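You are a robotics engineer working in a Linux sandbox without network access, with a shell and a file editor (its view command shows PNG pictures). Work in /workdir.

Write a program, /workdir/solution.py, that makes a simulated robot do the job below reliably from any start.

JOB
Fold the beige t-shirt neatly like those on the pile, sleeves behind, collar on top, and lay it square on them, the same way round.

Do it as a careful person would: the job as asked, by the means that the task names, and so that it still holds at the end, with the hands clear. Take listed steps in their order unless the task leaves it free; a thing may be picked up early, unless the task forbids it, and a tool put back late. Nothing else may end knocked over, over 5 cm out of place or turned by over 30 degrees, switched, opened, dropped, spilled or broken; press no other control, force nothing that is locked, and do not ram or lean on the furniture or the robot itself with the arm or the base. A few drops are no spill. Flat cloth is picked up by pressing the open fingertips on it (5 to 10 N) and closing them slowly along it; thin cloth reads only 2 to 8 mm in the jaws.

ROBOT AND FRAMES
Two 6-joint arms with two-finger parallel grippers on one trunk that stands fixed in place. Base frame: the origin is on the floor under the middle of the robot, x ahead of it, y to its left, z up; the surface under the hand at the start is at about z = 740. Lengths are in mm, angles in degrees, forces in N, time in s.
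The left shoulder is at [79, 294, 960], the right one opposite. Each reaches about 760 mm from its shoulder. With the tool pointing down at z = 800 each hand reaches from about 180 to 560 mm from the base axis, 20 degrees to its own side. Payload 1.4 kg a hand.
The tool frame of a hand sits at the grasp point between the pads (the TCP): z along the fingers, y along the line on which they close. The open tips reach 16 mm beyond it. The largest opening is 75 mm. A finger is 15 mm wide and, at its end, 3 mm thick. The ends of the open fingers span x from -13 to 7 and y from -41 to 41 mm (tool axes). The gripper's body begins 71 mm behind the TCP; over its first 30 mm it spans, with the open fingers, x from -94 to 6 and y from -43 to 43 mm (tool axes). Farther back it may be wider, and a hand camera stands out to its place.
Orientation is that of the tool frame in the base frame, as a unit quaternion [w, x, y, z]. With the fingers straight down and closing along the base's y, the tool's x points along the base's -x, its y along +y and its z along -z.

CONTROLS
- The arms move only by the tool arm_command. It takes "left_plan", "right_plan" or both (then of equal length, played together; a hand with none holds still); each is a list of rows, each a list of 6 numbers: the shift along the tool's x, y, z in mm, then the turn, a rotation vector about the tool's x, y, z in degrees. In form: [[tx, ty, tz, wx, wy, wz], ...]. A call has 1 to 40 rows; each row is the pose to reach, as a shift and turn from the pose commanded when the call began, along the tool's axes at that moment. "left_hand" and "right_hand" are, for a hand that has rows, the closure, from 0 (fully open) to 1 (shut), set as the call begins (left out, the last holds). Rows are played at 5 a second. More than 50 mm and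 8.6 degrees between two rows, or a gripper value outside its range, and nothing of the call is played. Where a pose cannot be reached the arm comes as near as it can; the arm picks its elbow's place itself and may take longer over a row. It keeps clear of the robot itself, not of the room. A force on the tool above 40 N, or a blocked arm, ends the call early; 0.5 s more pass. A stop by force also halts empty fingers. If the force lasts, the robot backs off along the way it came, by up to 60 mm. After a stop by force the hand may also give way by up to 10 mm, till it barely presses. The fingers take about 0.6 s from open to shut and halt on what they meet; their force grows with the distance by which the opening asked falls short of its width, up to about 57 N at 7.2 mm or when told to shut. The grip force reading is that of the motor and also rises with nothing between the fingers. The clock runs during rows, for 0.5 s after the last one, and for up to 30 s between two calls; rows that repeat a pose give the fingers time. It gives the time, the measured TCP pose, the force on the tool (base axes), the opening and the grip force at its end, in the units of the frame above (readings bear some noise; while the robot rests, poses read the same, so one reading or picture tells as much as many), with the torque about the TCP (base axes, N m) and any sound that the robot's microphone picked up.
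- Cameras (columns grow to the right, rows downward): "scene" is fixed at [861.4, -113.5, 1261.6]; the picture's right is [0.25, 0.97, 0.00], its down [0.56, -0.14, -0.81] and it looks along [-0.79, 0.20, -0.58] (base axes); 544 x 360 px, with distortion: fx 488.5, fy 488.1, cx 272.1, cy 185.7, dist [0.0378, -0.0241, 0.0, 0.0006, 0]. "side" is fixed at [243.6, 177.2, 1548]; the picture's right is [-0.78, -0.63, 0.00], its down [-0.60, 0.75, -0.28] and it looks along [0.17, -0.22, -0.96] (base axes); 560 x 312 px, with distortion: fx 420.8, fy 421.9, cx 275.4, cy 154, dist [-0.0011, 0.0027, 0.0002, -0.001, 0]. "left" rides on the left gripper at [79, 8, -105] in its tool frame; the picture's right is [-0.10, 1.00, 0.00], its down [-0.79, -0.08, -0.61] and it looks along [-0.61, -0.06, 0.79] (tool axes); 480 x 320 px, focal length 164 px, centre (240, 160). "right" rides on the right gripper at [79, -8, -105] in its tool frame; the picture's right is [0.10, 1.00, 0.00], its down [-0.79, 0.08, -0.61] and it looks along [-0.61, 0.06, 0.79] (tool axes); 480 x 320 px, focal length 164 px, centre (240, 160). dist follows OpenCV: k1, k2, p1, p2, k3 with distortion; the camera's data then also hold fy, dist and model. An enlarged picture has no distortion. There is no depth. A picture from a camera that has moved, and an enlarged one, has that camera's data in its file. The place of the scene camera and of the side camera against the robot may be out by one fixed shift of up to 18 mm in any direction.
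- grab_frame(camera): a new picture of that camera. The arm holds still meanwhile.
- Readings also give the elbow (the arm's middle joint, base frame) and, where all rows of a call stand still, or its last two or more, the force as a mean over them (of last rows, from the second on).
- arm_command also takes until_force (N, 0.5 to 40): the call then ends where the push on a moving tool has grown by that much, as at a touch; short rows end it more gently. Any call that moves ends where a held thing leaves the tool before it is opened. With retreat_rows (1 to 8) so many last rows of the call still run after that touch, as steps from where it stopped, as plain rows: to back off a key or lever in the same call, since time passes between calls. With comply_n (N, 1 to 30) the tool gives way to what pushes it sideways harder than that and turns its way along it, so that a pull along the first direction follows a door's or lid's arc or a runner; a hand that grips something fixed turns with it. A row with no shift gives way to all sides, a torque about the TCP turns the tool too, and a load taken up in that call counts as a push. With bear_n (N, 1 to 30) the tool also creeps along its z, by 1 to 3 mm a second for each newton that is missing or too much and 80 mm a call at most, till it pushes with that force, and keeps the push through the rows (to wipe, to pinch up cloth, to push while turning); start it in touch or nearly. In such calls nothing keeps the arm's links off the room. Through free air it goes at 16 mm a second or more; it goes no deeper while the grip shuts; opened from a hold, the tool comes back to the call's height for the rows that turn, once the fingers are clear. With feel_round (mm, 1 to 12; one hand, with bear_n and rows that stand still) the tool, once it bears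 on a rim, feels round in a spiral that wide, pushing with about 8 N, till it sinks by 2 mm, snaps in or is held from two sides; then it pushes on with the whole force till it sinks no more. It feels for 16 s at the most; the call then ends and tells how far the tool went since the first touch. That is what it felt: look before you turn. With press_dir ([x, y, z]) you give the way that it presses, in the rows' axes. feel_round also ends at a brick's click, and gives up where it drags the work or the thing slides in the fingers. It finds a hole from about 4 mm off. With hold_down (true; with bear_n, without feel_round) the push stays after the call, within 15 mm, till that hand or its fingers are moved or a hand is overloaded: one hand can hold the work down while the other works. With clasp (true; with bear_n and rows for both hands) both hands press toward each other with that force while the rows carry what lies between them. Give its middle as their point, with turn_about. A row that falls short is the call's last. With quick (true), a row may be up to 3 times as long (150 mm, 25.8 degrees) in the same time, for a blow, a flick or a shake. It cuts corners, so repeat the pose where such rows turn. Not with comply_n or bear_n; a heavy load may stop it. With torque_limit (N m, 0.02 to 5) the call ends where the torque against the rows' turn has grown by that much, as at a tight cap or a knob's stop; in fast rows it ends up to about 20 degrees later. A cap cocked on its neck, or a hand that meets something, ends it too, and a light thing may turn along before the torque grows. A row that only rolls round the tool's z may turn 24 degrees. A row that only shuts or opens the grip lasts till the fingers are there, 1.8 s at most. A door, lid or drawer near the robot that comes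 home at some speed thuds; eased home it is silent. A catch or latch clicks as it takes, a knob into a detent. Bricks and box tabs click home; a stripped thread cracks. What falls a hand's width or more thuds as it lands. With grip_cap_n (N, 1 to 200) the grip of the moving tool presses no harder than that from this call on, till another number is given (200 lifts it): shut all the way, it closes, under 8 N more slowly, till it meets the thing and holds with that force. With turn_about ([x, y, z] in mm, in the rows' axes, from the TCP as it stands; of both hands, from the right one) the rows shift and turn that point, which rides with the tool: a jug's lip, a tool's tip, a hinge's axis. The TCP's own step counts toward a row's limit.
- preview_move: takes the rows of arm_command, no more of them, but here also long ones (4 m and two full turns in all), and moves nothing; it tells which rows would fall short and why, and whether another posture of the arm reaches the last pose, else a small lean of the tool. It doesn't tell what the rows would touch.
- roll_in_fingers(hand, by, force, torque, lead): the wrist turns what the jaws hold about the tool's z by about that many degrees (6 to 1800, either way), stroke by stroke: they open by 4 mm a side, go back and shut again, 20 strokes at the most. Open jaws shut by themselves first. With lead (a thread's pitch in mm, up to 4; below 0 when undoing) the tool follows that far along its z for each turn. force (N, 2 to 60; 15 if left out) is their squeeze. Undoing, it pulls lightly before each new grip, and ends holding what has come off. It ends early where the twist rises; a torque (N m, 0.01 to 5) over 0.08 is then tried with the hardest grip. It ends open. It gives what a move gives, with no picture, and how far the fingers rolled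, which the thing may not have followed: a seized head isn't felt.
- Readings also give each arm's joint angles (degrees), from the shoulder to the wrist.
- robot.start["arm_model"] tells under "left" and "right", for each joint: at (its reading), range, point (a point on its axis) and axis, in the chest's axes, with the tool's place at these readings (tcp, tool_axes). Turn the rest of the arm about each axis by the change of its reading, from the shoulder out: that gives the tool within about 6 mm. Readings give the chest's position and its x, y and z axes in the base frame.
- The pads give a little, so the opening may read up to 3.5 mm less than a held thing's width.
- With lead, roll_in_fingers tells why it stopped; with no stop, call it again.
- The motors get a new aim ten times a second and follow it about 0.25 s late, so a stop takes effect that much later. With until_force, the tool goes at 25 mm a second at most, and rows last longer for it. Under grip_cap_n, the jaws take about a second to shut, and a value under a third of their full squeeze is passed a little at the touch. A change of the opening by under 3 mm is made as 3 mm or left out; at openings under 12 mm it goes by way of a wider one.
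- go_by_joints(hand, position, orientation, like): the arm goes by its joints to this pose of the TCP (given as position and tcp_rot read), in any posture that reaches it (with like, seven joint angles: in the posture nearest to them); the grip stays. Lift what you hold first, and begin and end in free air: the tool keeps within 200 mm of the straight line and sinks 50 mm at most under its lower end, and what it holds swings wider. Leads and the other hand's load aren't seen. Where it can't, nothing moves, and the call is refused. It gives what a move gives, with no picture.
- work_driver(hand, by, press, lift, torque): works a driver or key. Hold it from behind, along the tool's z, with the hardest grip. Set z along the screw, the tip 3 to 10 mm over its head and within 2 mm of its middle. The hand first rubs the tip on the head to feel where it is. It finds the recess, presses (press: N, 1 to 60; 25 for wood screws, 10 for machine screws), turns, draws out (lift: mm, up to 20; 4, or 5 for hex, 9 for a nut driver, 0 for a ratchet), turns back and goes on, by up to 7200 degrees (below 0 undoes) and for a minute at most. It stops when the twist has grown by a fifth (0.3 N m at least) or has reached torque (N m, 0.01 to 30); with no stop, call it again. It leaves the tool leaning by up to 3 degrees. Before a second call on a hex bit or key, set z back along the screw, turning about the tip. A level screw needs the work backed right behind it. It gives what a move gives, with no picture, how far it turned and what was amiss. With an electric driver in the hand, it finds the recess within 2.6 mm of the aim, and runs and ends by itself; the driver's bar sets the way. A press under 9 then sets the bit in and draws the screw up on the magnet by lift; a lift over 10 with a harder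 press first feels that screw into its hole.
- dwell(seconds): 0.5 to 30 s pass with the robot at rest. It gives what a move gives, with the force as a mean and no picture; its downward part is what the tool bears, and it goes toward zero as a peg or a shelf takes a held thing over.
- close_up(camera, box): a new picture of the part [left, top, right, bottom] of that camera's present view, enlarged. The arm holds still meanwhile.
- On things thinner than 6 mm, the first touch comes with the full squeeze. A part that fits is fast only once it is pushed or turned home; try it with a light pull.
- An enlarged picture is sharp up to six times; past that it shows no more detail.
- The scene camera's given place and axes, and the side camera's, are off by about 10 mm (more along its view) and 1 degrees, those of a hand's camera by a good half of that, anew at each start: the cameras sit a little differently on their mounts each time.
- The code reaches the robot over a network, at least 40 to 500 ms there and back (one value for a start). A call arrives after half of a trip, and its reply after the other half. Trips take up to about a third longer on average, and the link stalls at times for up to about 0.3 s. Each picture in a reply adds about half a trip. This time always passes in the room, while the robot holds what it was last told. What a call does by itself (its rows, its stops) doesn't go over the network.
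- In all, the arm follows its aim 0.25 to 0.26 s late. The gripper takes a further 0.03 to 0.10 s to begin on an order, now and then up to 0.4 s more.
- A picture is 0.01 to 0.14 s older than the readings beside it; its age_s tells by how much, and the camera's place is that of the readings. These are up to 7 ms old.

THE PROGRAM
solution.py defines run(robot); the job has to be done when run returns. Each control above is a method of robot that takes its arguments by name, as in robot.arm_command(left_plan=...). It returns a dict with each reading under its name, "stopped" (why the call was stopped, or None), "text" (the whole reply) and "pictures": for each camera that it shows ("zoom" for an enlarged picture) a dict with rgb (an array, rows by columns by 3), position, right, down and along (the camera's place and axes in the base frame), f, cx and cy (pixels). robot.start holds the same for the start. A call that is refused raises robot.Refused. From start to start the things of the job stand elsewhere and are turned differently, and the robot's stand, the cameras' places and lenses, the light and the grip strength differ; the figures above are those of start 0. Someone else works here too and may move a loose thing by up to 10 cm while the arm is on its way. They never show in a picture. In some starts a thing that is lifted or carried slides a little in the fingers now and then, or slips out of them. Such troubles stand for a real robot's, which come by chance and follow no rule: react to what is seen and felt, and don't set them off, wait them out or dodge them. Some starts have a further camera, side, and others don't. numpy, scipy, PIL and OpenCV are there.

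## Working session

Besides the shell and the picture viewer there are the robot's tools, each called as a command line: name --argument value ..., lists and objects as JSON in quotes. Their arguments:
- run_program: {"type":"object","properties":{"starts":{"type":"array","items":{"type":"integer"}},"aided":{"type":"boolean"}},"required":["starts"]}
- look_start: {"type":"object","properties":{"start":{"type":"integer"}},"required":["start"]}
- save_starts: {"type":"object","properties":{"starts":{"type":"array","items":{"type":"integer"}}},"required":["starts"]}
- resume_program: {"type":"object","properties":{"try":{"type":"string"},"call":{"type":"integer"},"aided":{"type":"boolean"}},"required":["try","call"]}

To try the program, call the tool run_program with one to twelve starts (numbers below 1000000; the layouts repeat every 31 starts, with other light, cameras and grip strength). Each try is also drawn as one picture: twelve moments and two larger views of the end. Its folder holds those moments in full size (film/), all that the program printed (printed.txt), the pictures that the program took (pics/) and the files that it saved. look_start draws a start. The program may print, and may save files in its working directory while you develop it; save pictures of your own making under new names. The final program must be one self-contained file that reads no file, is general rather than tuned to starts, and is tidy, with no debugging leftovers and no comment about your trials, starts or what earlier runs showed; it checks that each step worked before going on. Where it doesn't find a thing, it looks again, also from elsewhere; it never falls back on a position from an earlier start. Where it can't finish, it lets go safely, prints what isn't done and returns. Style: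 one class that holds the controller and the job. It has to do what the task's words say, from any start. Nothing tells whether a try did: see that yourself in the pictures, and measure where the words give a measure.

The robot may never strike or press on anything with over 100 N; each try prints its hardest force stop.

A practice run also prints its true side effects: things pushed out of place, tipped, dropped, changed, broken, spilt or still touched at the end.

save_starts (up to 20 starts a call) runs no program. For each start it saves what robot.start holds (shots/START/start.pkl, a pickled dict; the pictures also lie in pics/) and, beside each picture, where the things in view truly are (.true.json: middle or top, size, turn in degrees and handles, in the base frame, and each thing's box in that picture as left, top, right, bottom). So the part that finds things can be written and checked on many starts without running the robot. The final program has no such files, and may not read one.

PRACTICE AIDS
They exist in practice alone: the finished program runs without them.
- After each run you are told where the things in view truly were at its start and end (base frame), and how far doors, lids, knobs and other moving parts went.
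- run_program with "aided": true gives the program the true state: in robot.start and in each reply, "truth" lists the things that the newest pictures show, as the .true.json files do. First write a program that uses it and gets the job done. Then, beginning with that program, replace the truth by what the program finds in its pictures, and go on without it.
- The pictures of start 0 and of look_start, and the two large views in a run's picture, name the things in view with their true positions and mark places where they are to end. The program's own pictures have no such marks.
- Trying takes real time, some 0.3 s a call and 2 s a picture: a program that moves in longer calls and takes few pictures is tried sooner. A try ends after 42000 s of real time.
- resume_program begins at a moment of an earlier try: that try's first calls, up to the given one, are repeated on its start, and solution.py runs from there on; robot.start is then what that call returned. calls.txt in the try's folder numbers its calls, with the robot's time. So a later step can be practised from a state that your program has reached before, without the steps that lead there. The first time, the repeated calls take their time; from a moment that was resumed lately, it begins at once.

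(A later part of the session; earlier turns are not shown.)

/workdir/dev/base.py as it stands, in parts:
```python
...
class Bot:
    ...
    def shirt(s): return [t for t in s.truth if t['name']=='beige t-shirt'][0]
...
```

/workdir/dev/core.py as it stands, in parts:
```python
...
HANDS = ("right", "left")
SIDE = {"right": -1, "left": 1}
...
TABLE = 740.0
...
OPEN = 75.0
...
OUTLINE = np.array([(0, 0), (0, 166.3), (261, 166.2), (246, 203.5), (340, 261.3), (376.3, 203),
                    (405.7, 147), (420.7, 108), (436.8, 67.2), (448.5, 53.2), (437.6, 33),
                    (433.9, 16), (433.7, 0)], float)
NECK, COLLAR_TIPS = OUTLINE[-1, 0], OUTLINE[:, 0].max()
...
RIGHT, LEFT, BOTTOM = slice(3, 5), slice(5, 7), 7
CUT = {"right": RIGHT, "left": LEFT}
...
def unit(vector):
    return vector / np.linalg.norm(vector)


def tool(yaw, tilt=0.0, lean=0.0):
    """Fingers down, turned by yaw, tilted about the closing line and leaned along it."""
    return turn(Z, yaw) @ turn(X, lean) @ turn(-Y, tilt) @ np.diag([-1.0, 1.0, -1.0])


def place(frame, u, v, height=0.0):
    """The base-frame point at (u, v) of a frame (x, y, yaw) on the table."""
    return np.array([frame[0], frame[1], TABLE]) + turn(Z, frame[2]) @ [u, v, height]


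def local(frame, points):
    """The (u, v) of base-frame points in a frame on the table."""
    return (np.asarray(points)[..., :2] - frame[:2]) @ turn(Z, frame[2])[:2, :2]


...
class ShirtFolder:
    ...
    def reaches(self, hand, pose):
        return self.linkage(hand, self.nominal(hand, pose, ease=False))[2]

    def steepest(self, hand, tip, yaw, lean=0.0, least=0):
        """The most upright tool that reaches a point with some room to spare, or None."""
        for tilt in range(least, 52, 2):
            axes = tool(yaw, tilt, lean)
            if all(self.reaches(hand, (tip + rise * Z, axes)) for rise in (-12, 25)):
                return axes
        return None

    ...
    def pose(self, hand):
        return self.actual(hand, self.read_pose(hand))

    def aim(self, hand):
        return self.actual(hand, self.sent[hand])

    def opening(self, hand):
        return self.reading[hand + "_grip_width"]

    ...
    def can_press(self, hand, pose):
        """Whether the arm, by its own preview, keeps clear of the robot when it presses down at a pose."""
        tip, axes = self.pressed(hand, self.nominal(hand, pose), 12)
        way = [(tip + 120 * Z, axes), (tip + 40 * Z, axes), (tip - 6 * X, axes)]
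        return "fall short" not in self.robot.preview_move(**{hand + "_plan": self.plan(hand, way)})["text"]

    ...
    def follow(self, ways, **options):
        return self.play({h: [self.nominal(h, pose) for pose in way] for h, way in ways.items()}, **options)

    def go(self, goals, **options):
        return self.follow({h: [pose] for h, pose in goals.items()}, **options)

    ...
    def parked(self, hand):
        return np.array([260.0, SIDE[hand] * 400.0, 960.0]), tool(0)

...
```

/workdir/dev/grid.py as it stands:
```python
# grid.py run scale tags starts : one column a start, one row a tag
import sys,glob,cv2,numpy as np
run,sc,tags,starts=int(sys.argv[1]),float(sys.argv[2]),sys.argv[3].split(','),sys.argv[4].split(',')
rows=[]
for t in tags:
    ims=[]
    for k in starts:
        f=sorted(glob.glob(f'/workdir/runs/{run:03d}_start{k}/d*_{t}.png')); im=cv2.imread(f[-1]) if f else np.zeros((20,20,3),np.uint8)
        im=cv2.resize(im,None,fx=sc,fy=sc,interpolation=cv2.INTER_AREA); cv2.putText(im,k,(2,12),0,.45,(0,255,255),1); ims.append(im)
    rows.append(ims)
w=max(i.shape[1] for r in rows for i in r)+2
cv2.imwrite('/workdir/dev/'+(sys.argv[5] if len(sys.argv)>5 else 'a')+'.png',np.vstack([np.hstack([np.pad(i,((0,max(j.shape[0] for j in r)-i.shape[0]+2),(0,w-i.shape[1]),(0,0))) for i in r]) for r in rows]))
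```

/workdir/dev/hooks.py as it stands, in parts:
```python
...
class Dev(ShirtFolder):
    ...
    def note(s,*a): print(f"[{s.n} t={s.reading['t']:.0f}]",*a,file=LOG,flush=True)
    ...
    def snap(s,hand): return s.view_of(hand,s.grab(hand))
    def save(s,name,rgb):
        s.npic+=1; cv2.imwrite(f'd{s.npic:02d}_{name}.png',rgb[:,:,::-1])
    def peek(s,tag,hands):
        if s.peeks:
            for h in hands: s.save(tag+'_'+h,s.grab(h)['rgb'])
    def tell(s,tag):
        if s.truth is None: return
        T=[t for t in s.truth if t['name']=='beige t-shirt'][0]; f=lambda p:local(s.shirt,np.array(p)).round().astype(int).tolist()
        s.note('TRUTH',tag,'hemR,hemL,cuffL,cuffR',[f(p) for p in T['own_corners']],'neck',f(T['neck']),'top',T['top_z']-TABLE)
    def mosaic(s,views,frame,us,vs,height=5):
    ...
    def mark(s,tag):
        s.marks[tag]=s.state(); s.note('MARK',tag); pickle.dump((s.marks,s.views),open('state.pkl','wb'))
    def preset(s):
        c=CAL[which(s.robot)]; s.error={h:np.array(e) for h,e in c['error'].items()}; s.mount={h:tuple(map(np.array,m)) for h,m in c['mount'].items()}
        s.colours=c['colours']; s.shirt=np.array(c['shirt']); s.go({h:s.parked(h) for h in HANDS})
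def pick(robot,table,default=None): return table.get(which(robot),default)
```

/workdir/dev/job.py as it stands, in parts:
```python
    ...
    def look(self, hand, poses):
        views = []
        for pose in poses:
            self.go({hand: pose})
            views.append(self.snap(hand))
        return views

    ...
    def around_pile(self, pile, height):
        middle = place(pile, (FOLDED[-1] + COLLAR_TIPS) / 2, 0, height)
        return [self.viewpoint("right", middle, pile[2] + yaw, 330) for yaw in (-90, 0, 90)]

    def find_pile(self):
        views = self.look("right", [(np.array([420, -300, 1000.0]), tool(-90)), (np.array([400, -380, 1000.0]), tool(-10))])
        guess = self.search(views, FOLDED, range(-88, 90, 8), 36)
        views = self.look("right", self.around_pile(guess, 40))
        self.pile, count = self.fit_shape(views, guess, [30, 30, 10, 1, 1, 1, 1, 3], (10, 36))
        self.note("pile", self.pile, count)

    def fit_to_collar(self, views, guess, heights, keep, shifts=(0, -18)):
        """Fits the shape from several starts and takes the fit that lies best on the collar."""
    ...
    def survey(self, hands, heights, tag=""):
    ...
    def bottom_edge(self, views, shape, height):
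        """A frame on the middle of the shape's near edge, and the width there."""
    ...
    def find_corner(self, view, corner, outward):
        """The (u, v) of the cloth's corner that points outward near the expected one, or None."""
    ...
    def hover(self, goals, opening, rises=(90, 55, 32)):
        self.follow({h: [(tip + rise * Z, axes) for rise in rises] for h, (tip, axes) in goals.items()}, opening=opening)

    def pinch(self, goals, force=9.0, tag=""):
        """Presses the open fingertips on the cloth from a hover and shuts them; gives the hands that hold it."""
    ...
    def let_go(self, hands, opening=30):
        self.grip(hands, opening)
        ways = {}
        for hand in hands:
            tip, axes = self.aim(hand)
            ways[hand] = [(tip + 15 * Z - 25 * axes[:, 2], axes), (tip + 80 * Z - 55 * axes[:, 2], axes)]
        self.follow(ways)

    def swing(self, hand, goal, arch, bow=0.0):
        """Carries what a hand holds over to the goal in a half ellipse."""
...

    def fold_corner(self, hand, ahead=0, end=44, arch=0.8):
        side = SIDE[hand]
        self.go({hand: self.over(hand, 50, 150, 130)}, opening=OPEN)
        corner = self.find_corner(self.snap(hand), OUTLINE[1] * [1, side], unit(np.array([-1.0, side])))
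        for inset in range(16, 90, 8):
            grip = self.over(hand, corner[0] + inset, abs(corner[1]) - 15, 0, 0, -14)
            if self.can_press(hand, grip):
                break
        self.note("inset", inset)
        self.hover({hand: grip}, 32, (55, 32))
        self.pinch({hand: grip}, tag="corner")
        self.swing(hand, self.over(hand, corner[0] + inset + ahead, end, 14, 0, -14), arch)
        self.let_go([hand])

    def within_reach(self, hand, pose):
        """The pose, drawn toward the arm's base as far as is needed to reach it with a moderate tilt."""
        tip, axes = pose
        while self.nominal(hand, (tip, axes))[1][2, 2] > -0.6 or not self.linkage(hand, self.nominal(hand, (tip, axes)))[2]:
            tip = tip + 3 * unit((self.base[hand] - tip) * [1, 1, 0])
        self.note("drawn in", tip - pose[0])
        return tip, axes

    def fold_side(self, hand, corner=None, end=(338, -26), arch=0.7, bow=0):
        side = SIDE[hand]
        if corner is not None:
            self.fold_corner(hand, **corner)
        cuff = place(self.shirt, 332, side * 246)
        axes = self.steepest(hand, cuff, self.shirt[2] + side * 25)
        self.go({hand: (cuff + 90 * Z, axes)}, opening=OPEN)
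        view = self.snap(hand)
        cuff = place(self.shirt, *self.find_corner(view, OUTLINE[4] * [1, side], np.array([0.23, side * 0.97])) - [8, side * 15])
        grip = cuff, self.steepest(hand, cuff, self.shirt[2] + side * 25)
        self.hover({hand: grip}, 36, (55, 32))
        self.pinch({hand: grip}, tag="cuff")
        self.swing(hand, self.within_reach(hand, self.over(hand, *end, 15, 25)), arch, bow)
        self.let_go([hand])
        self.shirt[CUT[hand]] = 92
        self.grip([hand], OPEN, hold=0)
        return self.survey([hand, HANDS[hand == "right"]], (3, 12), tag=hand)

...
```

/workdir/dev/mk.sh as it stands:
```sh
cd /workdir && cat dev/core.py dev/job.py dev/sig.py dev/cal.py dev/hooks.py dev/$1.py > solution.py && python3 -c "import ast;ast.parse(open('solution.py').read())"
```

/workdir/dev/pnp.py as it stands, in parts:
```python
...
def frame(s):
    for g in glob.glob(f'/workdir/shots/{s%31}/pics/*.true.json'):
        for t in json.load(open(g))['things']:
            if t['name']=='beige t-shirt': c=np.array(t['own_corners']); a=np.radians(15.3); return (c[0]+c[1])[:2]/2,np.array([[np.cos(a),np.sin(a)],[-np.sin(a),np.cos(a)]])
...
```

View /workdir/dev/a.png

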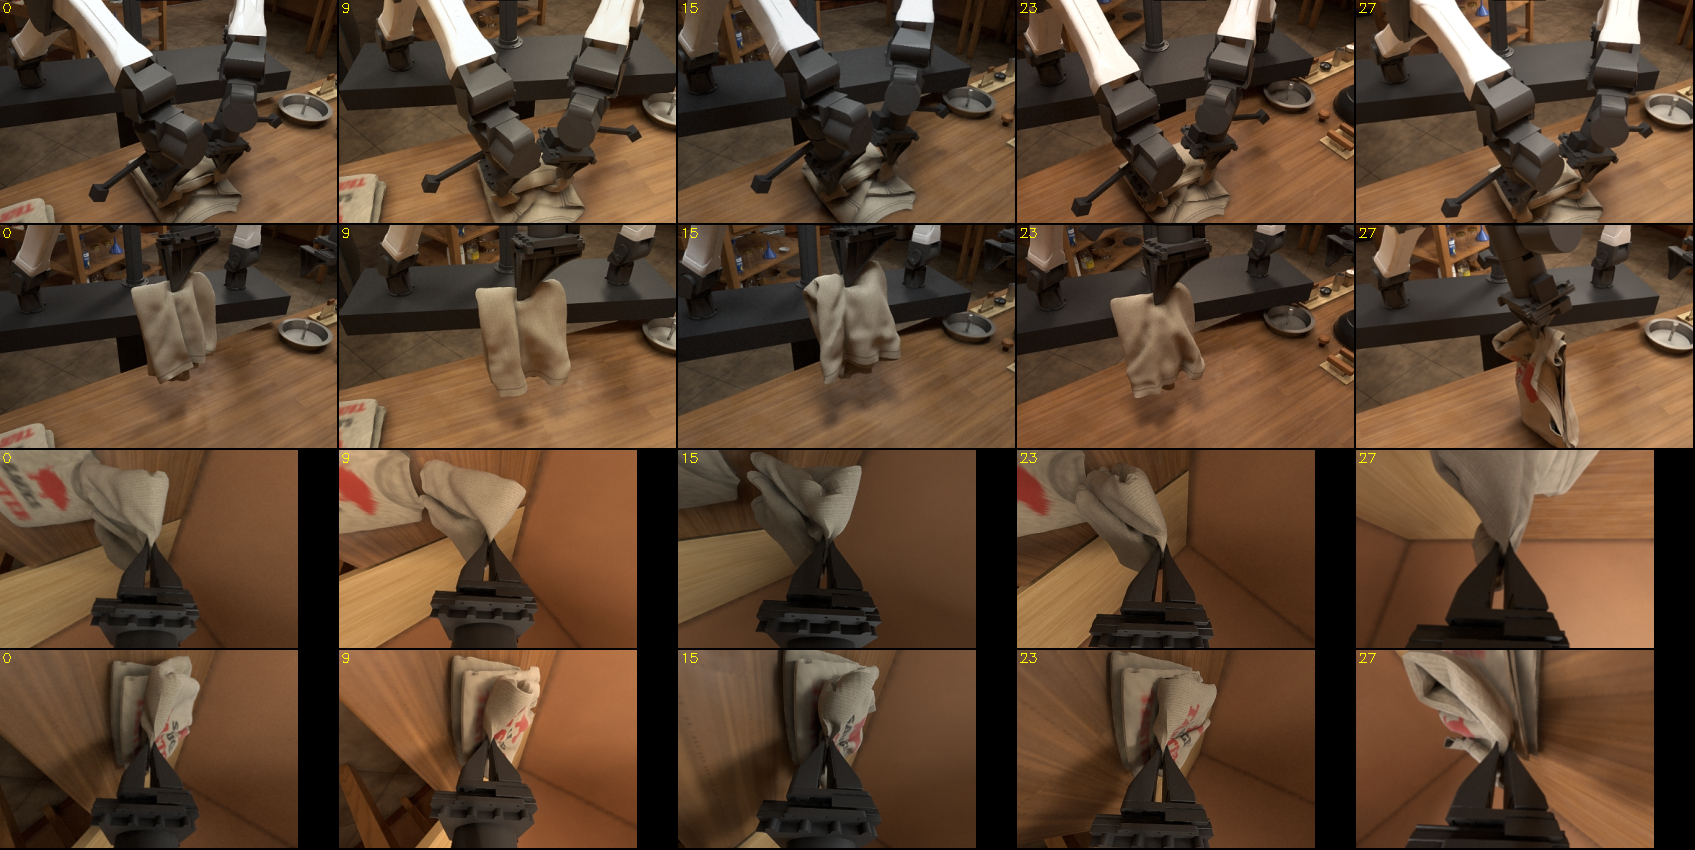

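```bash
cd /workdir; python3 - <<'E'
s=open('dev/job.py').read()
a=s.index("    def fold_corner("); b=s.index("    def within_reach")
s=s[:a]+s[b:]
a=s.index("    def fold_side(")
s=s[:a]+'''    def fold_side(self, hand, along=15, arch=0.4, bow=-15, mirror=226, ahead=8):
        side = SIDE[hand]
        edge = unit(OUTLINE[3] - OUTLINE[4])
        offset = (along * edge + 9 * np.array([-edge[1], edge[0]])) * [1, side]
        cuff = place(self.shirt, 332, side * 246)
        axes = self.steepest(hand, cuff, self.shirt[2] + side * 25)
        self.go({hand: (cuff + 90 * Z, axes)}, opening=OPEN)
        u, v = self.find_corner(self.snap(hand), OUTLINE[4] * [1, side], np.array([0.23, side * 0.97])) + offset
        cuff = place(self.shirt, u, v)
        grip = cuff, self.steepest(hand, cuff, self.shirt[2] + side * 25)
        self.hover({hand: grip}, 36, (55, 32))
        self.pinch({hand: grip}, tag="cuff")
        self.swing(hand, self.within_reach(hand, self.over(hand, u + ahead, mirror - abs(v), 17, 25)), arch, bow)
        self.let_go([hand])
        self.shirt[CUT[hand]] = 92
        self.grip([hand], OPEN, hold=0)
        return self.survey([hand, HANDS[hand == "right"]], (3, 12), tag=hand)

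    def fold_up(self, views, fold=218, opening=36, fold_x=300, taut=0):
        hem, width = self.bottom_edge(views, self.shirt, 4)
        half = max(width / 2 - 16, 62)

        def poses(frame, u, height):
            return {h: (place(frame, u, SIDE[h] * half, height), tool(frame[2] - SIDE[h] * 90, 12)) for h in HANDS}

        def carry(frame, way):
            self.follow({h: [poses(frame, u, height)[h] for u, height in way] for h in HANDS}, step=25)
        self.go(poses(hem, 60, 150))
        insets = {h: next(i for i in range(14, 99, 5) if self.can_press(h, poses(hem, i, 2)[h])) for h in HANDS}
        inset = max(insets.values())
        self.note("hem inset", insets, hem)
        self.hover(poses(hem, inset, 0), opening)
        self.pinch(poses(hem, inset, 2), tag="hem")
        held = local(self.shirt, hem)[0] + inset + opening / 2
        radius = fold - held - 8
        line = np.r_[place(self.shirt, 0, (self.shirt[5] - self.shirt[3]) / 2)[:2], self.shirt[2]]
        top = max((fold_x - self.shirt[0]) / 0.965 - 50, held - 10)
        carry(line, [(held, 50), (top + 15, 0.65 * radius), (top, radius)])
        self.note("lifted", {h: self.opening(h) for h in HANDS}, radius, top)
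        views = [self.snap(h) for h in HANDS]
        guess = np.r_[place(self.shirt, top + 60 - fold, 0)[:2], self.shirt[2:]]
        moved = self.fit_to_collar(views, guess, (3, 12), lambda u, v: u > 290, (-36, -18, 0, 18, 36))
        self.note("dragged", local(self.shirt, moved), moved[2:], "guess", local(self.shirt, guess))
        self.shirt = moved
        self.tell("lifted")
        line = np.r_[place(self.shirt, 0, (self.shirt[6] - self.shirt[4]) / 2)[:2], self.shirt[2]]
        carry(line, [(fold + (radius + taut * a / 80) * np.sin(np.radians(a)), radius * np.cos(np.radians(a))) for a in (0, 20, 40, 60)]
              + [(fold + radius + taut - 4, 32)])
        self.note("laid", {h: (local(self.shirt, self.pose(h)[0]), round(self.pose(h)[0][2] - TABLE), self.opening(h)) for h in HANDS})
        self.grip(HANDS, 36)
        carry(line, [(fold + radius + taut + 30, 36), (fold + radius + taut + 35, 110)])
        self.go({h: (self.aim(h)[0] + 60 * Z + 100 * SIDE[h] * Y, self.aim(h)[1]) for h in HANDS})
        self.go({"left": self.parked("left")}, opening=OPEN)
        self.shirt[BOTTOM] = fold
        return self.survey(HANDS, (4, 16), tag="packet")

    def lay_on_pile(self, views, drag=70, lean=10, opening=60, depth=42, lean2=55, wiggle=0):
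        hand, pile_top = "right", 42
        edge, width = self.bottom_edge(views, self.shirt, 10)
        length = local(edge, place(self.shirt, COLLAR_TIPS, 0))[0]
        goal = np.r_[place(self.pile, (self.pile[BOTTOM] + COLLAR_TIPS - length) / 2, 0)[:2], self.pile[2]]
        self.note("packet", length, width)
        slant = np.radians(lean)
        axes = tool(edge[2] + 90, 0, -lean)
        tip = place(edge, depth - opening / 2 * np.cos(slant), 0, opening / 2 * np.sin(slant) + 2)
        self.hover({hand: (tip, axes)}, opening, (120, 70, 45))
        self.pinch({hand: (tip, axes)}, tag="fold")
        high = length + pile_top + 12
        self.follow({hand: [(place(edge, u, 0, height), axes) for u, height in ((25, 55), (55, 155), (75, high))]}, step=25)
        self.note("hanging", self.opening(hand))
        self.peek("hang", ["scene"])
        top, over = self.aim(hand)[0], place(goal, 100, 0, high)
        first, last = edge[2] + 90, goal[2] - 90
        self.follow({hand: [(top + (over - top) * s, tool(first + (last - first) * s, 0, -lean * (1 - s)))
                            for s in np.linspace(0, 1, 9)[1:]]}, step=25)
        while not self.reaches(hand, (place(goal, length + drag + 20, 0, high), tool(last, 0, 62))):
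            drag -= 4
        self.follow({hand: [(place(goal, length + drag + 8, 0, high), tool(last))]}, step=25)
        self.note("over", drag, local(goal, self.pose(hand)[0]), self.pose(hand)[0][2] - TABLE, self.pose(hand)[1][:, 2])
        self.peek("over", [hand])
        axes = tool(last, 0, lean2)
        way = [(place(goal, length + drag - 5, 0, length - 20), tool(last, 0, 20)), (place(goal, drag + 40, 0, pile_top + 34), axes)]
        way += [(place(goal, u, wiggle * (-1) ** k, pile_top + 26), axes) for k, u in enumerate(np.linspace(drag + 20, 30, 6))]
        self.follow({hand: way + [(place(goal, 16, 0, pile_top + 22), axes)]}, step=20)
        self.note("put", local(goal, self.pose(hand)[0]), self.pose(hand)[0][2] - TABLE, self.opening(hand), self.pose(hand)[1][:, 2])
        self.peek("put", [hand])
        self.grip([hand], 30)
        self.follow({hand: [(place(goal, u, 0, pile_top + height), axes) for u, height in ((-25, 30), (-45, 90))]}, step=25)
        self.go({hand: (self.aim(hand)[0] + 60 * Z, tool(last))}, opening=OPEN)
        views = self.look("right", self.around_pile(self.pile, 60)[:1])
        self.shirt = self.pile
        self.tell("final")
        self.views["final"] = views
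        self.save("final", self.mosaic(views, self.pile, np.arange(500, 170, -1), np.arange(150, -150, -1), 62))
        self.go({hand: self.parked(hand)})
        self.peek("end", ["side"])
'''
open('dev/job.py','w').write(s)
E
cat > dev/e13.py <<'E'
def run(robot):
    b=Dev(robot); b.preset(); b.find_pile(); b.go({'right':b.parked('right')}); b.mark('start')
    along=pick(robot,{16:55,1:55,0:55,9:55,25:95,6:95,22:95,27:95},15)
    S=dict(opening=44,depth=26); 
    f=pick(robot,{0:dict(drag=70),1:dict(drag=120),22:dict(drag=70,**S),25:dict(drag=70,wiggle=12),9:dict(drag=120,**S),27:dict(drag=70,**S),5:dict(drag=120),16:dict(drag=70),3:dict(drag=120,wiggle=12),6:dict(drag=120,**S),15:dict(drag=70,wiggle=12,**S),23:dict(drag=70,lean=25,opening=70,depth=50)})
    try:
        for h in HANDS[::-1]: v=b.fold_side(h,along=along); b.mark(h)
        v=b.fold_up(v); b.mark('packet')
        b.lay_on_pile(v,**f); b.mark('end')
    except Exception as e:
        import traceback; b.note(traceback.format_exc())
E
sh dev/mk.sh e13; python3 dev/fake.py 23 | cut -c1-200 | grep -v "pressed\|shut\|collar"
```

```text
[11 t=16] pile [ 201.9 -408.1   -9.5   94.2   94.6   94.2   94.5  228. ] 259
[12 t=19] MARK start
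[14 t=21] corner [-8.  -9.7] 1
[17 t=25] drawn in [0. 0. 0.]
[18 t=28] swung [331.9 -10.1] 17 2
[27 t=44] survey left [ 205.1 -126.    15.7  400.   400.    93.3  114.9 -100. ]
[27 t=44] MARK left
[29 t=46] corner [15.9 11.4] 2
[32 t=50] drawn in [0. 0. 0.]
[33 t=53] swung [355.8   8.4] 17 2
[42 t=68] survey right [ 210.5 -137.    15.1   82.1  106.2  108.1  137.  -100. ]
[42 t=68] MARK right
[42 t=68] edge [24.0, 21.0] -156.0 159.0 0.6740368979845053
[43 t=71] hem inset {'right': 14, 'left': 14} [ 231.9 -129.7   15.8]
[47 t=78] lifted {'right': 2, 'left': 2} 155.5 44.50000000000001
[49 t=78] dragged [-36.7   4.6] [  16.    85.9  130.3  110.1  154.9 -100. ] guess [-113.5   -0. ]
[50 t=81] laid {'right': (array([ 369.5, -129.2]), 32, 2), 'left': (array([369.5, 153.8]), 32, 2)}
[60 t=97] survey packet [ 202.5 -121.5   14.9   85.9  130.3  108.3  151.5  218. ]
[60 t=97] MARK packet
[60 t=97] edge [148.0, 148.0] -160.0 159.0 0.0
[60 t=97] packet 300.5 319.0
[64 t=108] hanging 2
[67 t=117] over -6 [302.5  -0. ] 354.5006307908727 [ 0.8 -0.3 -0.5]
[69 t=124] put [16.  0.] 63.999977252657345 2 [ 0.8 -0.1 -0.6]
[77 t=132] MARK end
```

run_program --starts '[0,1,22,25,9,27,5,16,3,6,15,23]' --aided true

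```text
start 0: the program ran to its end; ended at 80 s after 71 calls; force stops 0; side effects: none; picture: runs/016_start0/film.png
truly, at the start (base frame, mm): beige t-shirt middle [494.0, 53.0, 742.0], its own corners (two of the hem, then the upper outer ends) [[315.0, -168.0, 742.0], [227.0, 153.0, 742.0], [538.0, 327.0, 743.0], [671.0, -160.0, 743.0]], the middle of its top edge [690.0, 107.0, 742.0], 100% lying open; side handle middle [444.0, 470.0, 762.0], turned -75.0 degrees; water pan middle [230.0, 458.0, 772.0], turned -75.0 degrees; lid knob middle [343.0, 499.0, 757.0], turned -75.0 degrees; handle rest middle [438.0, 494.0, 750.0], turned -75.0 degrees; side handle middle [431.0, 518.0, 762.0], turned -75.0 degrees; folded beige t-shirt middle [522.0, -326.0, 771.0], turned -80.0 degrees; folded beige t-shirt middle [523.0, -318.0, 750.0], turned -83.0 degrees
truly, at the end (base frame, mm): beige t-shirt middle [491.0, 55.0, 749.0], its own corners (two of the hem, then the upper outer ends) [[296.0, -69.0, 747.0], [250.0, 79.0, 747.0], [561.0, 119.0, 758.0], [608.0, 49.0, 784.0]], the middle of its top edge [685.0, 107.0, 742.0], 53% lying open; folded beige t-shirt middle [522.0, -326.0, 771.0], turned -80.0 degrees; folded beige t-shirt middle [523.0, -318.0, 750.0], turned -83.0 degrees; water pan middle [230.0, 458.0, 772.0], turned -75.0 degrees; lid knob middle [343.0, 499.0, 757.0], turned -75.0 degrees; handle rest middle [438.0, 494.0, 750.0], turned -75.0 degrees

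start 1: the program ran to its end; ended at 96 s after 61 calls; force stops 0; side effects: none; picture: runs/016_start1/film.png
truly, at the start (base frame, mm): beige t-shirt middle [494.0, 124.0, 742.0], its own corners (two of the hem, then the upper outer ends) [[315.0, -98.0, 742.0], [227.0, 224.0, 742.0], [538.0, 398.0, 743.0], [671.0, -89.0, 743.0]], the middle of its top edge [690.0, 178.0, 742.0], 100% lying open; folded beige t-shirt middle [508.0, -275.0, 771.0], turned -81.0 degrees; folded beige t-shirt middle [509.0, -267.0, 750.0], turned -84.0 degrees; water pan middle [230.0, 529.0, 772.0], turned -75.0 degrees; side handle middle [444.0, 541.0, 762.0], turned -75.0 degrees; lid knob middle [343.0, 570.0, 757.0], turned -75.0 degrees; handle rest middle [438.0, 565.0, 750.0], turned -75.0 degrees; side handle middle [431.0, 589.0, 762.0], turned -75.0 degrees
truly, at the end (base frame, mm): beige t-shirt middle [494.0, 162.0, 750.0], its own corners (two of the hem, then the upper outer ends) [[402.0, -66.0, 742.0], [261.0, 134.0, 746.0], [613.0, 218.0, 754.0], [576.0, 99.0, 744.0]], the middle of its top edge [675.0, 240.0, 742.0], 57% lying open; folded beige t-shirt middle [508.0, -275.0, 771.0], turned -81.0 degrees; folded beige t-shirt middle [509.0, -267.0, 750.0], turned -84.0 degrees; water pan middle [230.0, 529.0, 772.0], turned -75.0 degrees; side handle middle [444.0, 541.0, 762.0], turned -75.0 degrees; lid knob middle [343.0, 570.0, 757.0], turned -75.0 degrees; handle rest middle [438.0, 565.0, 750.0], turned -75.0 degrees

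start 22: the program ran to its end; ended at 145 s after 85 calls; force stops 0; side effects: none; picture: runs/016_start22/film.png
truly, at the start (base frame, mm): beige t-shirt middle [459.0, -53.0, 742.0], its own corners (two of the hem, then the upper outer ends) [[279.0, -274.0, 742.0], [191.0, 47.0, 742.0], [503.0, 221.0, 743.0], [636.0, -266.0, 743.0]], the middle of its top edge [654.0, 1.0, 742.0], 100% lying open; water pan middle [194.0, 352.0, 772.0], turned -75.0 degrees; lid knob middle [307.0, 393.0, 757.0], turned -75.0 degrees; side handle middle [409.0, 364.0, 762.0], turned -75.0 degrees; folded beige t-shirt middle [473.0, -506.0, 771.0], turned -92.0 degrees; folded beige t-shirt middle [475.0, -501.0, 750.0], turned -94.0 degrees; handle rest middle [402.0, 388.0, 750.0], turned -75.0 degrees; side handle middle [396.0, 412.0, 762.0], turned -75.0 degrees
truly, at the end (base frame, mm): beige t-shirt middle [502.0, -511.0, 796.0], its own corners (two of the hem, then the upper outer ends) [[565.0, -475.0, 779.0], [567.0, -562.0, 742.0], [607.0, -506.0, 774.0], [603.0, -446.0, 753.0]], the middle of its top edge [575.0, -513.0, 762.0], 27% lying open; lid knob middle [307.0, 393.0, 757.0], turned -75.0 degrees; smoker lid middle [314.0, 540.0, 775.0], turned -75.0 degrees; water pan middle [194.0, 352.0, 772.0], turned -75.0 degrees; side handle middle [396.0, 412.0, 762.0], turned -75.0 degrees; side handle middle [409.0, 364.0, 762.0], turned -75.0 degrees; handle rest middle [402.0, 388.0, 750.0], turned -75.0 degrees; folded beige t-shirt middle [430.0, -508.0, 771.0], turned -92.0 degrees; folded beige t-shirt middle [459.0, -502.0, 750.0], turned -95.0 degrees; leaflet middle [606.0, 605.0, 873.0], turned -75.0 degrees

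start 25: the program ran to its end; ended at 152 s after 79 calls; force stops 0; side effects: none; picture: runs/016_start25/film.png
truly, at the start (base frame, mm): beige t-shirt middle [530.0, 89.0, 742.0], its own corners (two of the hem, then the upper outer ends) [[350.0, -133.0, 742.0], [262.0, 188.0, 742.0], [574.0, 363.0, 743.0], [707.0, -124.0, 743.0]], the middle of its top edge [725.0, 142.0, 742.0], 100% lying open; water pan middle [265.0, 493.0, 772.0], turned -75.0 degrees; lid knob middle [378.0, 535.0, 757.0], turned -75.0 degrees; side handle middle [480.0, 505.0, 762.0], turned -75.0 degrees; handle rest middle [473.0, 530.0, 750.0], turned -75.0 degrees; side handle middle [466.0, 554.0, 762.0], turned -75.0 degrees; folded beige t-shirt middle [551.0, -290.0, 771.0], turned -70.0 degrees; folded beige t-shirt middle [550.0, -280.0, 750.0], turned -73.0 degrees
truly, at the end (base frame, mm): beige t-shirt middle [567.0, -273.0, 796.0], its own corners (two of the hem, then the upper outer ends) [[624.0, -216.0, 783.0], [676.0, -341.0, 790.0], [668.0, -221.0, 781.0], [633.0, -152.0, 753.0]], the middle of its top edge [645.0, -230.0, 783.0], 31% lying open; water pan middle [265.0, 493.0, 772.0], turned -75.0 degrees; lid knob middle [378.0, 535.0, 757.0], turned -75.0 degrees; fire door middle [183.0, 629.0, 784.0], turned -75.0 degrees; side handle middle [480.0, 505.0, 762.0], turned -75.0 degrees; side handle middle [466.0, 554.0, 762.0], turned -75.0 degrees; handle rest middle [473.0, 530.0, 750.0], turned -75.0 degrees; smoker lid middle [385.0, 682.0, 775.0], turned -75.0 degrees; folded beige t-shirt middle [551.0, -290.0, 771.0], turned -70.0 degrees; folded beige t-shirt middle [550.0, -280.0, 750.0], turned -73.0 degrees; parts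 stand middle [158.0, 713.0, 763.0], turned -75.0 degrees

start 9: the program ran to its end; ended at 97 s after 66 calls; force stops 0; side effects: none; picture: runs/016_start9/film.png
truly, at the start (base frame, mm): beige t-shirt middle [459.0, 18.0, 742.0], its own corners (two of the hem, then the upper outer ends) [[279.0, -204.0, 742.0], [191.0, 118.0, 742.0], [503.0, 292.0, 743.0], [636.0, -195.0, 743.0]], the middle of its top edge [654.0, 72.0, 742.0], 100% lying open; side handle middle [409.0, 435.0, 762.0], turned -75.0 degrees; lid knob middle [307.0, 464.0, 757.0], turned -75.0 degrees; water pan middle [194.0, 423.0, 772.0], turned -75.0 degrees; handle rest middle [402.0, 459.0, 750.0], turned -75.0 degrees; side handle middle [396.0, 483.0, 762.0], turned -75.0 degrees; folded beige t-shirt middle [471.0, -390.0, 771.0], turned -86.0 degrees; folded beige t-shirt middle [473.0, -384.0, 750.0], turned -89.0 degrees; smoker lid middle [314.0, 611.0, 775.0], turned -75.0 degrees
truly, at the end (base frame, mm): beige t-shirt middle [455.0, 18.0, 749.0], its own corners (two of the hem, then the upper outer ends) [[257.0, -117.0, 747.0], [217.0, 42.0, 747.0], [517.0, 54.0, 771.0], [580.0, 13.0, 779.0]], the middle of its top edge [649.0, 69.0, 742.0], 56% lying open; folded beige t-shirt middle [471.0, -390.0, 771.0], turned -86.0 degrees; folded beige t-shirt middle [473.0, -384.0, 750.0], turned -89.0 degrees; water pan middle [194.0, 423.0, 772.0], turned -75.0 degrees

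start 27: the program ran to its end; ended at 82 s after 61 calls; force stops 0; side effects: none; picture: runs/016_start27/film.png
truly, at the start (base frame, mm): beige t-shirt middle [494.0, 53.0, 742.0], its own corners (two of the hem, then the upper outer ends) [[315.0, -168.0, 742.0], [227.0, 153.0, 742.0], [538.0, 327.0, 743.0], [671.0, -160.0, 743.0]], the middle of its top edge [690.0, 107.0, 742.0], 100% lying open; side handle middle [444.0, 470.0, 762.0], turned -75.0 degrees; water pan middle [230.0, 458.0, 772.0], turned -75.0 degrees; lid knob middle [343.0, 499.0, 757.0], turned -75.0 degrees; handle rest middle [438.0, 494.0, 750.0], turned -75.0 degrees; side handle middle [431.0, 518.0, 762.0], turned -75.0 degrees; folded beige t-shirt middle [576.0, -368.0, 771.0], turned -87.0 degrees; folded beige t-shirt middle [578.0, -362.0, 750.0], turned -90.0 degrees
truly, at the end (base frame, mm): beige t-shirt middle [485.0, 57.0, 749.0], its own corners (two of the hem, then the upper outer ends) [[287.0, -68.0, 752.0], [251.0, 72.0, 746.0], [500.0, 172.0, 754.0], [599.0, -33.0, 762.0]], the middle of its top edge [679.0, 115.0, 742.0], 61% lying open; folded beige t-shirt middle [576.0, -368.0, 771.0], turned -87.0 degrees; folded beige t-shirt middle [578.0, -362.0, 750.0], turned -90.0 degrees; water pan middle [230.0, 458.0, 772.0], turned -75.0 degrees; lid knob middle [343.0, 499.0, 757.0], turned -75.0 degrees

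start 5: the program ran to its end; ended at 155 s after 89 calls; force stops 0; side effects: none; picture: runs/016_start5/film.png
truly, at the start (base frame, mm): beige t-shirt middle [459.0, -53.0, 742.0], its own corners (two of the hem, then the upper outer ends) [[279.0, -274.0, 742.0], [191.0, 47.0, 742.0], [503.0, 221.0, 743.0], [636.0, -266.0, 743.0]], the middle of its top edge [654.0, 1.0, 742.0], 100% lying open; water pan middle [194.0, 352.0, 772.0], turned -75.0 degrees; side handle middle [409.0, 364.0, 762.0], turned -75.0 degrees; lid knob middle [307.0, 393.0, 757.0], turned -75.0 degrees; handle rest middle [402.0, 388.0, 750.0], turned -75.0 degrees; side handle middle [396.0, 412.0, 762.0], turned -75.0 degrees; folded beige t-shirt middle [478.0, -476.0, 771.0], turned -73.0 degrees; folded beige t-shirt middle [478.0, -466.0, 750.0], turned -76.0 degrees
truly, at the end (base frame, mm): beige t-shirt middle [501.0, -466.0, 793.0], its own corners (two of the hem, then the upper outer ends) [[562.0, -413.0, 776.0], [609.0, -487.0, 759.0], [643.0, -505.0, 742.0], [552.0, -420.0, 785.0]], the middle of its top edge [582.0, -460.0, 762.0], 28% lying open; lid knob middle [307.0, 393.0, 757.0], turned -75.0 degrees; water pan middle [194.0, 352.0, 772.0], turned -75.0 degrees; smoker lid middle [314.0, 540.0, 775.0], turned -75.0 degrees; side handle middle [396.0, 412.0, 762.0], turned -75.0 degrees; side handle middle [409.0, 364.0, 762.0], turned -75.0 degrees; handle rest middle [402.0, 388.0, 750.0], turned -75.0 degrees; folded beige t-shirt middle [425.0, -489.0, 771.0], turned -75.0 degrees; folded beige t-shirt middle [473.0, -468.0, 750.0], turned -76.0 degrees; parts stand middle [88.0, 572.0, 763.0], turned -75.0 degrees; leaflet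 middle [606.0, 605.0, 873.0], turned -75.0 degrees

start 16: the program ran to its end; ended at 79 s after 60 calls; force stops 0; side effects: none; picture: runs/016_start16/film.png
truly, at the start (base frame, mm): beige t-shirt middle [530.0, 89.0, 742.0], its own corners (two of the hem, then the upper outer ends) [[350.0, -133.0, 742.0], [262.0, 188.0, 742.0], [574.0, 363.0, 743.0], [707.0, -124.0, 743.0]], the middle of its top edge [725.0, 142.0, 742.0], 100% lying open; folded beige t-shirt middle [551.0, -345.0, 771.0], turned -85.0 degrees; water pan middle [265.0, 493.0, 772.0], turned -75.0 degrees; folded beige t-shirt middle [552.0, -338.0, 750.0], turned -87.0 degrees; lid knob middle [378.0, 535.0, 757.0], turned -75.0 degrees; side handle middle [480.0, 505.0, 762.0], turned -75.0 degrees
truly, at the end (base frame, mm): beige t-shirt middle [528.0, 121.0, 751.0], its own corners (two of the hem, then the upper outer ends) [[441.0, -94.0, 742.0], [307.0, 99.0, 747.0], [650.0, 168.0, 756.0], [590.0, 64.0, 741.0]], the middle of its top edge [714.0, 175.0, 742.0], 51% lying open; water pan middle [265.0, 493.0, 772.0], turned -75.0 degrees; folded beige t-shirt middle [551.0, -345.0, 771.0], turned -85.0 degrees; folded beige t-shirt middle [552.0, -338.0, 750.0], turned -87.0 degrees; side handle middle [480.0, 505.0, 762.0], turned -75.0 degrees; lid knob middle [378.0, 535.0, 757.0], turned -75.0 degrees; handle rest middle [473.0, 530.0, 750.0], turned -75.0 degrees

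start 3: the program ran to its end; ended at 90 s after 77 calls; force stops 0; side effects: none; picture: runs/016_start3/film.png
truly, at the start (base frame, mm): beige t-shirt middle [459.0, 89.0, 742.0], its own corners (two of the hem, then the upper outer ends) [[279.0, -133.0, 742.0], [191.0, 188.0, 742.0], [503.0, 363.0, 743.0], [636.0, -124.0, 743.0]], the middle of its top edge [654.0, 142.0, 742.0], 100% lying open; side handle middle [409.0, 505.0, 762.0], turned -75.0 degrees; lid knob middle [307.0, 535.0, 757.0], turned -75.0 degrees; water pan middle [194.0, 493.0, 772.0], turned -75.0 degrees; handle rest middle [402.0, 530.0, 750.0], turned -75.0 degrees; side handle middle [396.0, 554.0, 762.0], turned -75.0 degrees; folded beige t-shirt middle [482.0, -295.0, 771.0], turned -81.0 degrees; folded beige t-shirt middle [482.0, -288.0, 750.0], turned -83.0 degrees
truly, at the end (base frame, mm): beige t-shirt middle [457.0, 94.0, 747.0], its own corners (two of the hem, then the upper outer ends) [[263.0, -34.0, 747.0], [215.0, 114.0, 747.0], [552.0, 103.0, 762.0], [553.0, 167.0, 768.0]], the middle of its top edge [652.0, 146.0, 742.0], 55% lying open; folded beige t-shirt middle [482.0, -295.0, 771.0], turned -81.0 degrees; folded beige t-shirt middle [482.0, -288.0, 750.0], turned -83.0 degrees; water pan middle [194.0, 493.0, 772.0], turned -75.0 degrees

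start 6: the program ran to its end; ended at 181 s after 88 calls; force stops 0; side effects: none; picture: runs/016_start6/film.png
truly, at the start (base frame, mm): beige t-shirt middle [459.0, 160.0, 742.0], its own corners (two of the hem, then the upper outer ends) [[279.0, -62.0, 742.0], [191.0, 259.0, 742.0], [503.0, 433.0, 743.0], [636.0, -54.0, 743.0]], the middle of its top edge [654.0, 213.0, 742.0], 100% lying open; folded beige t-shirt middle [487.0, -283.0, 771.0], turned -88.0 degrees; folded beige t-shirt middle [489.0, -277.0, 750.0], turned -90.0 degrees; water pan middle [194.0, 564.0, 772.0], turned -75.0 degrees; side handle middle [409.0, 576.0, 762.0], turned -75.0 degrees; lid knob middle [307.0, 605.0, 757.0], turned -75.0 degrees; handle rest middle [402.0, 600.0, 750.0], turned -75.0 degrees; side handle middle [396.0, 624.0, 762.0], turned -75.0 degrees
truly, at the end (base frame, mm): beige t-shirt middle [536.0, -276.0, 788.0], its own corners (two of the hem, then the upper outer ends) [[578.0, -259.0, 762.0], [606.0, -364.0, 742.0], [645.0, -209.0, 741.0], [546.0, -168.0, 755.0]], the middle of its top edge [589.0, -302.0, 743.0], 29% lying open; water pan middle [194.0, 564.0, 772.0], turned -75.0 degrees; lid knob middle [307.0, 605.0, 757.0], turned -75.0 degrees; folded beige t-shirt middle [439.0, -285.0, 771.0], turned -86.0 degrees; handle rest middle [402.0, 600.0, 750.0], turned -75.0 degrees; folded beige t-shirt middle [468.0, -277.0, 750.0], turned -92.0 degrees; fire door middle [112.0, 700.0, 784.0], turned -75.0 degrees; smoker lid middle [314.0, 752.0, 775.0], turned -75.0 degrees

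start 15: the program ran to its end; ended at 81 s after 61 calls; force stops 0; side effects: none; picture: runs/016_start15/film.png
truly, at the start (base frame, mm): beige t-shirt middle [459.0, 18.0, 742.0], its own corners (two of the hem, then the upper outer ends) [[279.0, -204.0, 742.0], [191.0, 118.0, 742.0], [503.0, 292.0, 743.0], [636.0, -195.0, 743.0]], the middle of its top edge [654.0, 72.0, 742.0], 100% lying open; folded beige t-shirt middle [519.0, -383.0, 771.0], turned -62.0 degrees; folded beige t-shirt middle [521.0, -376.0, 750.0], turned -65.0 degrees; water pan middle [194.0, 423.0, 772.0], turned -75.0 degrees; side handle middle [409.0, 435.0, 762.0], turned -75.0 degrees; lid knob middle [307.0, 464.0, 757.0], turned -75.0 degrees; handle rest middle [402.0, 459.0, 750.0], turned -75.0 degrees; side handle middle [396.0, 483.0, 762.0], turned -75.0 degrees
truly, at the end (base frame, mm): beige t-shirt middle [458.0, 18.0, 747.0], its own corners (two of the hem, then the upper outer ends) [[263.0, -126.0, 747.0], [219.0, 41.0, 747.0], [561.0, 10.0, 757.0], [558.0, 71.0, 776.0]], the middle of its top edge [653.0, 70.0, 742.0], 56% lying open; folded beige t-shirt middle [519.0, -383.0, 771.0], turned -62.0 degrees; folded beige t-shirt middle [521.0, -376.0, 750.0], turned -65.0 degrees; water pan middle [194.0, 423.0, 772.0], turned -75.0 degrees; side handle middle [409.0, 435.0, 762.0], turned -75.0 degrees; lid knob middle [307.0, 464.0, 757.0], turned -75.0 degrees

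start 23: the program ran to its end; ended at 101 s after 60 calls; force stops 0; side effects: none; picture: runs/016_start23/film.png
truly, at the start (base frame, mm): beige t-shirt middle [459.0, -53.0, 742.0], its own corners (two of the hem, then the upper outer ends) [[279.0, -274.0, 742.0], [191.0, 47.0, 742.0], [503.0, 221.0, 743.0], [636.0, -266.0, 743.0]], the middle of its top edge [654.0, 1.0, 742.0], 100% lying open; water pan middle [194.0, 352.0, 772.0], turned -75.0 degrees; side handle middle [409.0, 364.0, 762.0], turned -75.0 degrees; lid knob middle [307.0, 393.0, 757.0], turned -75.0 degrees; folded beige t-shirt middle [551.0, -476.0, 771.0], turned -100.0 degrees; folded beige t-shirt middle [554.0, -472.0, 750.0], turned -102.0 degrees; handle rest middle [402.0, 388.0, 750.0], turned -75.0 degrees; side handle middle [396.0, 412.0, 762.0], turned -75.0 degrees
truly, at the end (base frame, mm): beige t-shirt middle [460.0, -51.0, 748.0], its own corners (two of the hem, then the upper outer ends) [[265.0, -177.0, 746.0], [225.0, -31.0, 746.0], [554.0, -45.0, 763.0], [554.0, 29.0, 762.0]], the middle of its top edge [655.0, -5.0, 742.0], 51% lying open; water pan middle [194.0, 352.0, 772.0], turned -75.0 degrees; folded beige t-shirt middle [551.0, -476.0, 771.0], turned -100.0 degrees; folded beige t-shirt middle [554.0, -472.0, 750.0], turned -102.0 degrees; side handle middle [409.0, 364.0, 762.0], turned -75.0 degrees; lid knob middle [307.0, 393.0, 757.0], turned -75.0 degrees
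```

```bash
cd /workdir; python3 dev/grid.py 16 .8 top_right,top_packet,final 0,9,1,16,22,27 a;  python3 dev/grid.py 16 .8 top_right,top_packet,final 25,6,5,3,15,23 b; grep -h -A8 Traceback runs/016_*/log.txt; grep "\.\. " runs/016_*/log.txt | cut -c1-260; grep "hem inset\|over \|survey packet" runs/016_*/log.txt | cut -c9-150
```

```text
[43 t=78] Traceback (most recent call last):
  File "solution.py", line 762, in run
    v=b.fold_up(v); b.mark('packet')
  File "solution.py", line 637, in fold_up
    insets = {h: next(i for i in range(14, 99, 5) if self.can_press(h, poses(hem, i, 2)[h])) for h in HANDS}
                 ~~~~^^^^^^^^^^^^^^^^^^^^^^^^^^^^^^^^^^^^^^^^^^^^^^^^^^^^^^^^^^^^^^^^^^^^^^^
StopIteration

--
[43 t=90] Traceback (most recent call last):
  File "solution.py", line 762, in run
    v=b.fold_up(v); b.mark('packet')
  File "solution.py", line 637, in fold_up
    insets = {h: next(i for i in range(14, 99, 5) if self.can_press(h, poses(hem, i, 2)[h])) for h in HANDS}
                 ~~~~^^^^^^^^^^^^^^^^^^^^^^^^^^^^^^^^^^^^^^^^^^^^^^^^^^^^^^^^^^^^^^^^^^^^^^^
StopIteration

--
[43 t=79] Traceback (most recent call last):
  File "solution.py", line 762, in run
    v=b.fold_up(v); b.mark('packet')
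  File "solution.py", line 637, in fold_up
    insets = {h: next(i for i in range(14, 99, 5) if self.can_press(h, poses(hem, i, 2)[h])) for h in HANDS}
                 ~~~~^^^^^^^^^^^^^^^^^^^^^^^^^^^^^^^^^^^^^^^^^^^^^^^^^^^^^^^^^^^^^^^^^^^^^^^
StopIteration

--
[43 t=78] Traceback (most recent call last):
  File "solution.py", line 762, in run
    v=b.fold_up(v); b.mark('packet')
  File "solution.py", line 637, in fold_up
    insets = {h: next(i for i in range(14, 99, 5) if self.can_press(h, poses(hem, i, 2)[h])) for h in HANDS}
                 ~~~~^^^^^^^^^^^^^^^^^^^^^^^^^^^^^^^^^^^^^^^^^^^^^^^^^^^^^^^^^^^^^^^^^^^^^^^
StopIteration

--
[43 t=94] Traceback (most recent call last):
  File "solution.py", line 762, in run
    v=b.fold_up(v); b.mark('packet')
  File "solution.py", line 637, in fold_up
    insets = {h: next(i for i in range(14, 99, 5) if self.can_press(h, poses(hem, i, 2)[h])) for h in HANDS}
                 ~~~~^^^^^^^^^^^^^^^^^^^^^^^^^^^^^^^^^^^^^^^^^^^^^^^^^^^^^^^^^^^^^^^^^^^^^^^
StopIteration

--
[43 t=79] Traceback (most recent call last):
  File "solution.py", line 762, in run
    v=b.fold_up(v); b.mark('packet')
  File "solution.py", line 637, in fold_up
    insets = {h: next(i for i in range(14, 99, 5) if self.can_press(h, poses(hem, i, 2)[h])) for h in HANDS}
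                 ~~~~^^^^^^^^^^^^^^^^^^^^^^^^^^^^^^^^^^^^^^^^^^^^^^^^^^^^^^^^^^^^^^^^^^^^^^^
StopIteration

--
[43 t=84] Traceback (most recent call last):
  File "solution.py", line 762, in run
    v=b.fold_up(v); b.mark('packet')
  File "solution.py", line 637, in fold_up
    insets = {h: next(i for i in range(14, 99, 5) if self.can_press(h, poses(hem, i, 2)[h])) for h in HANDS}
                 ~~~~^^^^^^^^^^^^^^^^^^^^^^^^^^^^^^^^^^^^^^^^^^^^^^^^^^^^^^^^^^^^^^^^^^^^^^^
StopIteration

--
[43 t=90] Traceback (most recent call last):
  File "solution.py", line 762, in run
    v=b.fold_up(v); b.mark('packet')
  File "solution.py", line 637, in fold_up
    insets = {h: next(i for i in range(14, 99, 5) if self.can_press(h, poses(hem, i, 2)[h])) for h in HANDS}
                 ~~~~^^^^^^^^^^^^^^^^^^^^^^^^^^^^^^^^^^^^^^^^^^^^^^^^^^^^^^^^^^^^^^^^^^^^^^^
StopIteration

runs/016_start0/log.txt:[43 t=78]    .. None ['left hand out of reach, approached as far as the arm can: row 14 (row 14: the arm would meet the other arm; short by 6.0 mm and 1.0 degrees)']
runs/016_start16/log.txt:[43 t=78]    .. None ['left hand out of reach, approached as far as the arm can: row 16 (row 16: the arm would meet the other arm; short by 5.0 mm and 1.0 degrees)']
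runs/016_start3/log.txt:[43 t=84]    .. None ['left hand out of reach, approached as far as the arm can: row 14 (row 14: the arm would meet the other arm; short by 11.0 mm and 3.0 degrees)', 'right hand out of reach, approached as far as the arm can: row 14 (r
runs/016_start6/log.txt:[33 t=71]    .. stopped in row 10 (right hand): the held thing left the tool; the commanded pose is now the measured one ['stopped in row 10 (right hand): the held thing left the tool; the commanded pose is now the measured one']
_start22/log.txt:[43 t=77] hem inset {'right': 14, 'left': 44} [ 217.3 -123.9   15.2]
_start22/log.txt:[60 t=109] survey packet [ 157.7 -152.9   17.9  104.5  104.6  103.3  104.   219.7]
_start22/log.txt:[67 t=130] over 70 [296.8   0.6] 278.8807610959725 [ 0.7 -0.3 -0.7]
_start25/log.txt:[43 t=83] hem inset {'right': 14, 'left': 14} [289.7  29.1  16.6]
_start25/log.txt:[60 t=116] survey packet [206.4  12.3  13.4  86.1 120.2  86.6 103.5 222.7]
_start25/log.txt:[67 t=136] over 70 [293.7  -1. ] 273.20101114177544 [ 0.8  0.  -0.6]
_start5/log.txt:[43 t=81] hem inset {'right': 14, 'left': 64} [ 235.8 -122.9   16.6]
_start5/log.txt:[60 t=116] survey packet [ 191.3 -144.7   17.7  100.9   98.    96.2   79.8  220.6]
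_start5/log.txt:[67 t=140] over 96 [323.    1.9] 273.397506474397 [ 0.7 -0.2 -0.7]
_start6/log.txt:[43 t=95] hem inset {'right': 14, 'left': 59} [236.9  75.   20.5]
_start6/log.txt:[60 t=138] survey packet [171.7  93.   17.4 126.1 170.9  91.9 118.3 224.1]
_start6/log.txt:[67 t=161] over 120 [345.9  -5.2] 272.19768691928664 [ 0.8 -0.  -0.6]
```

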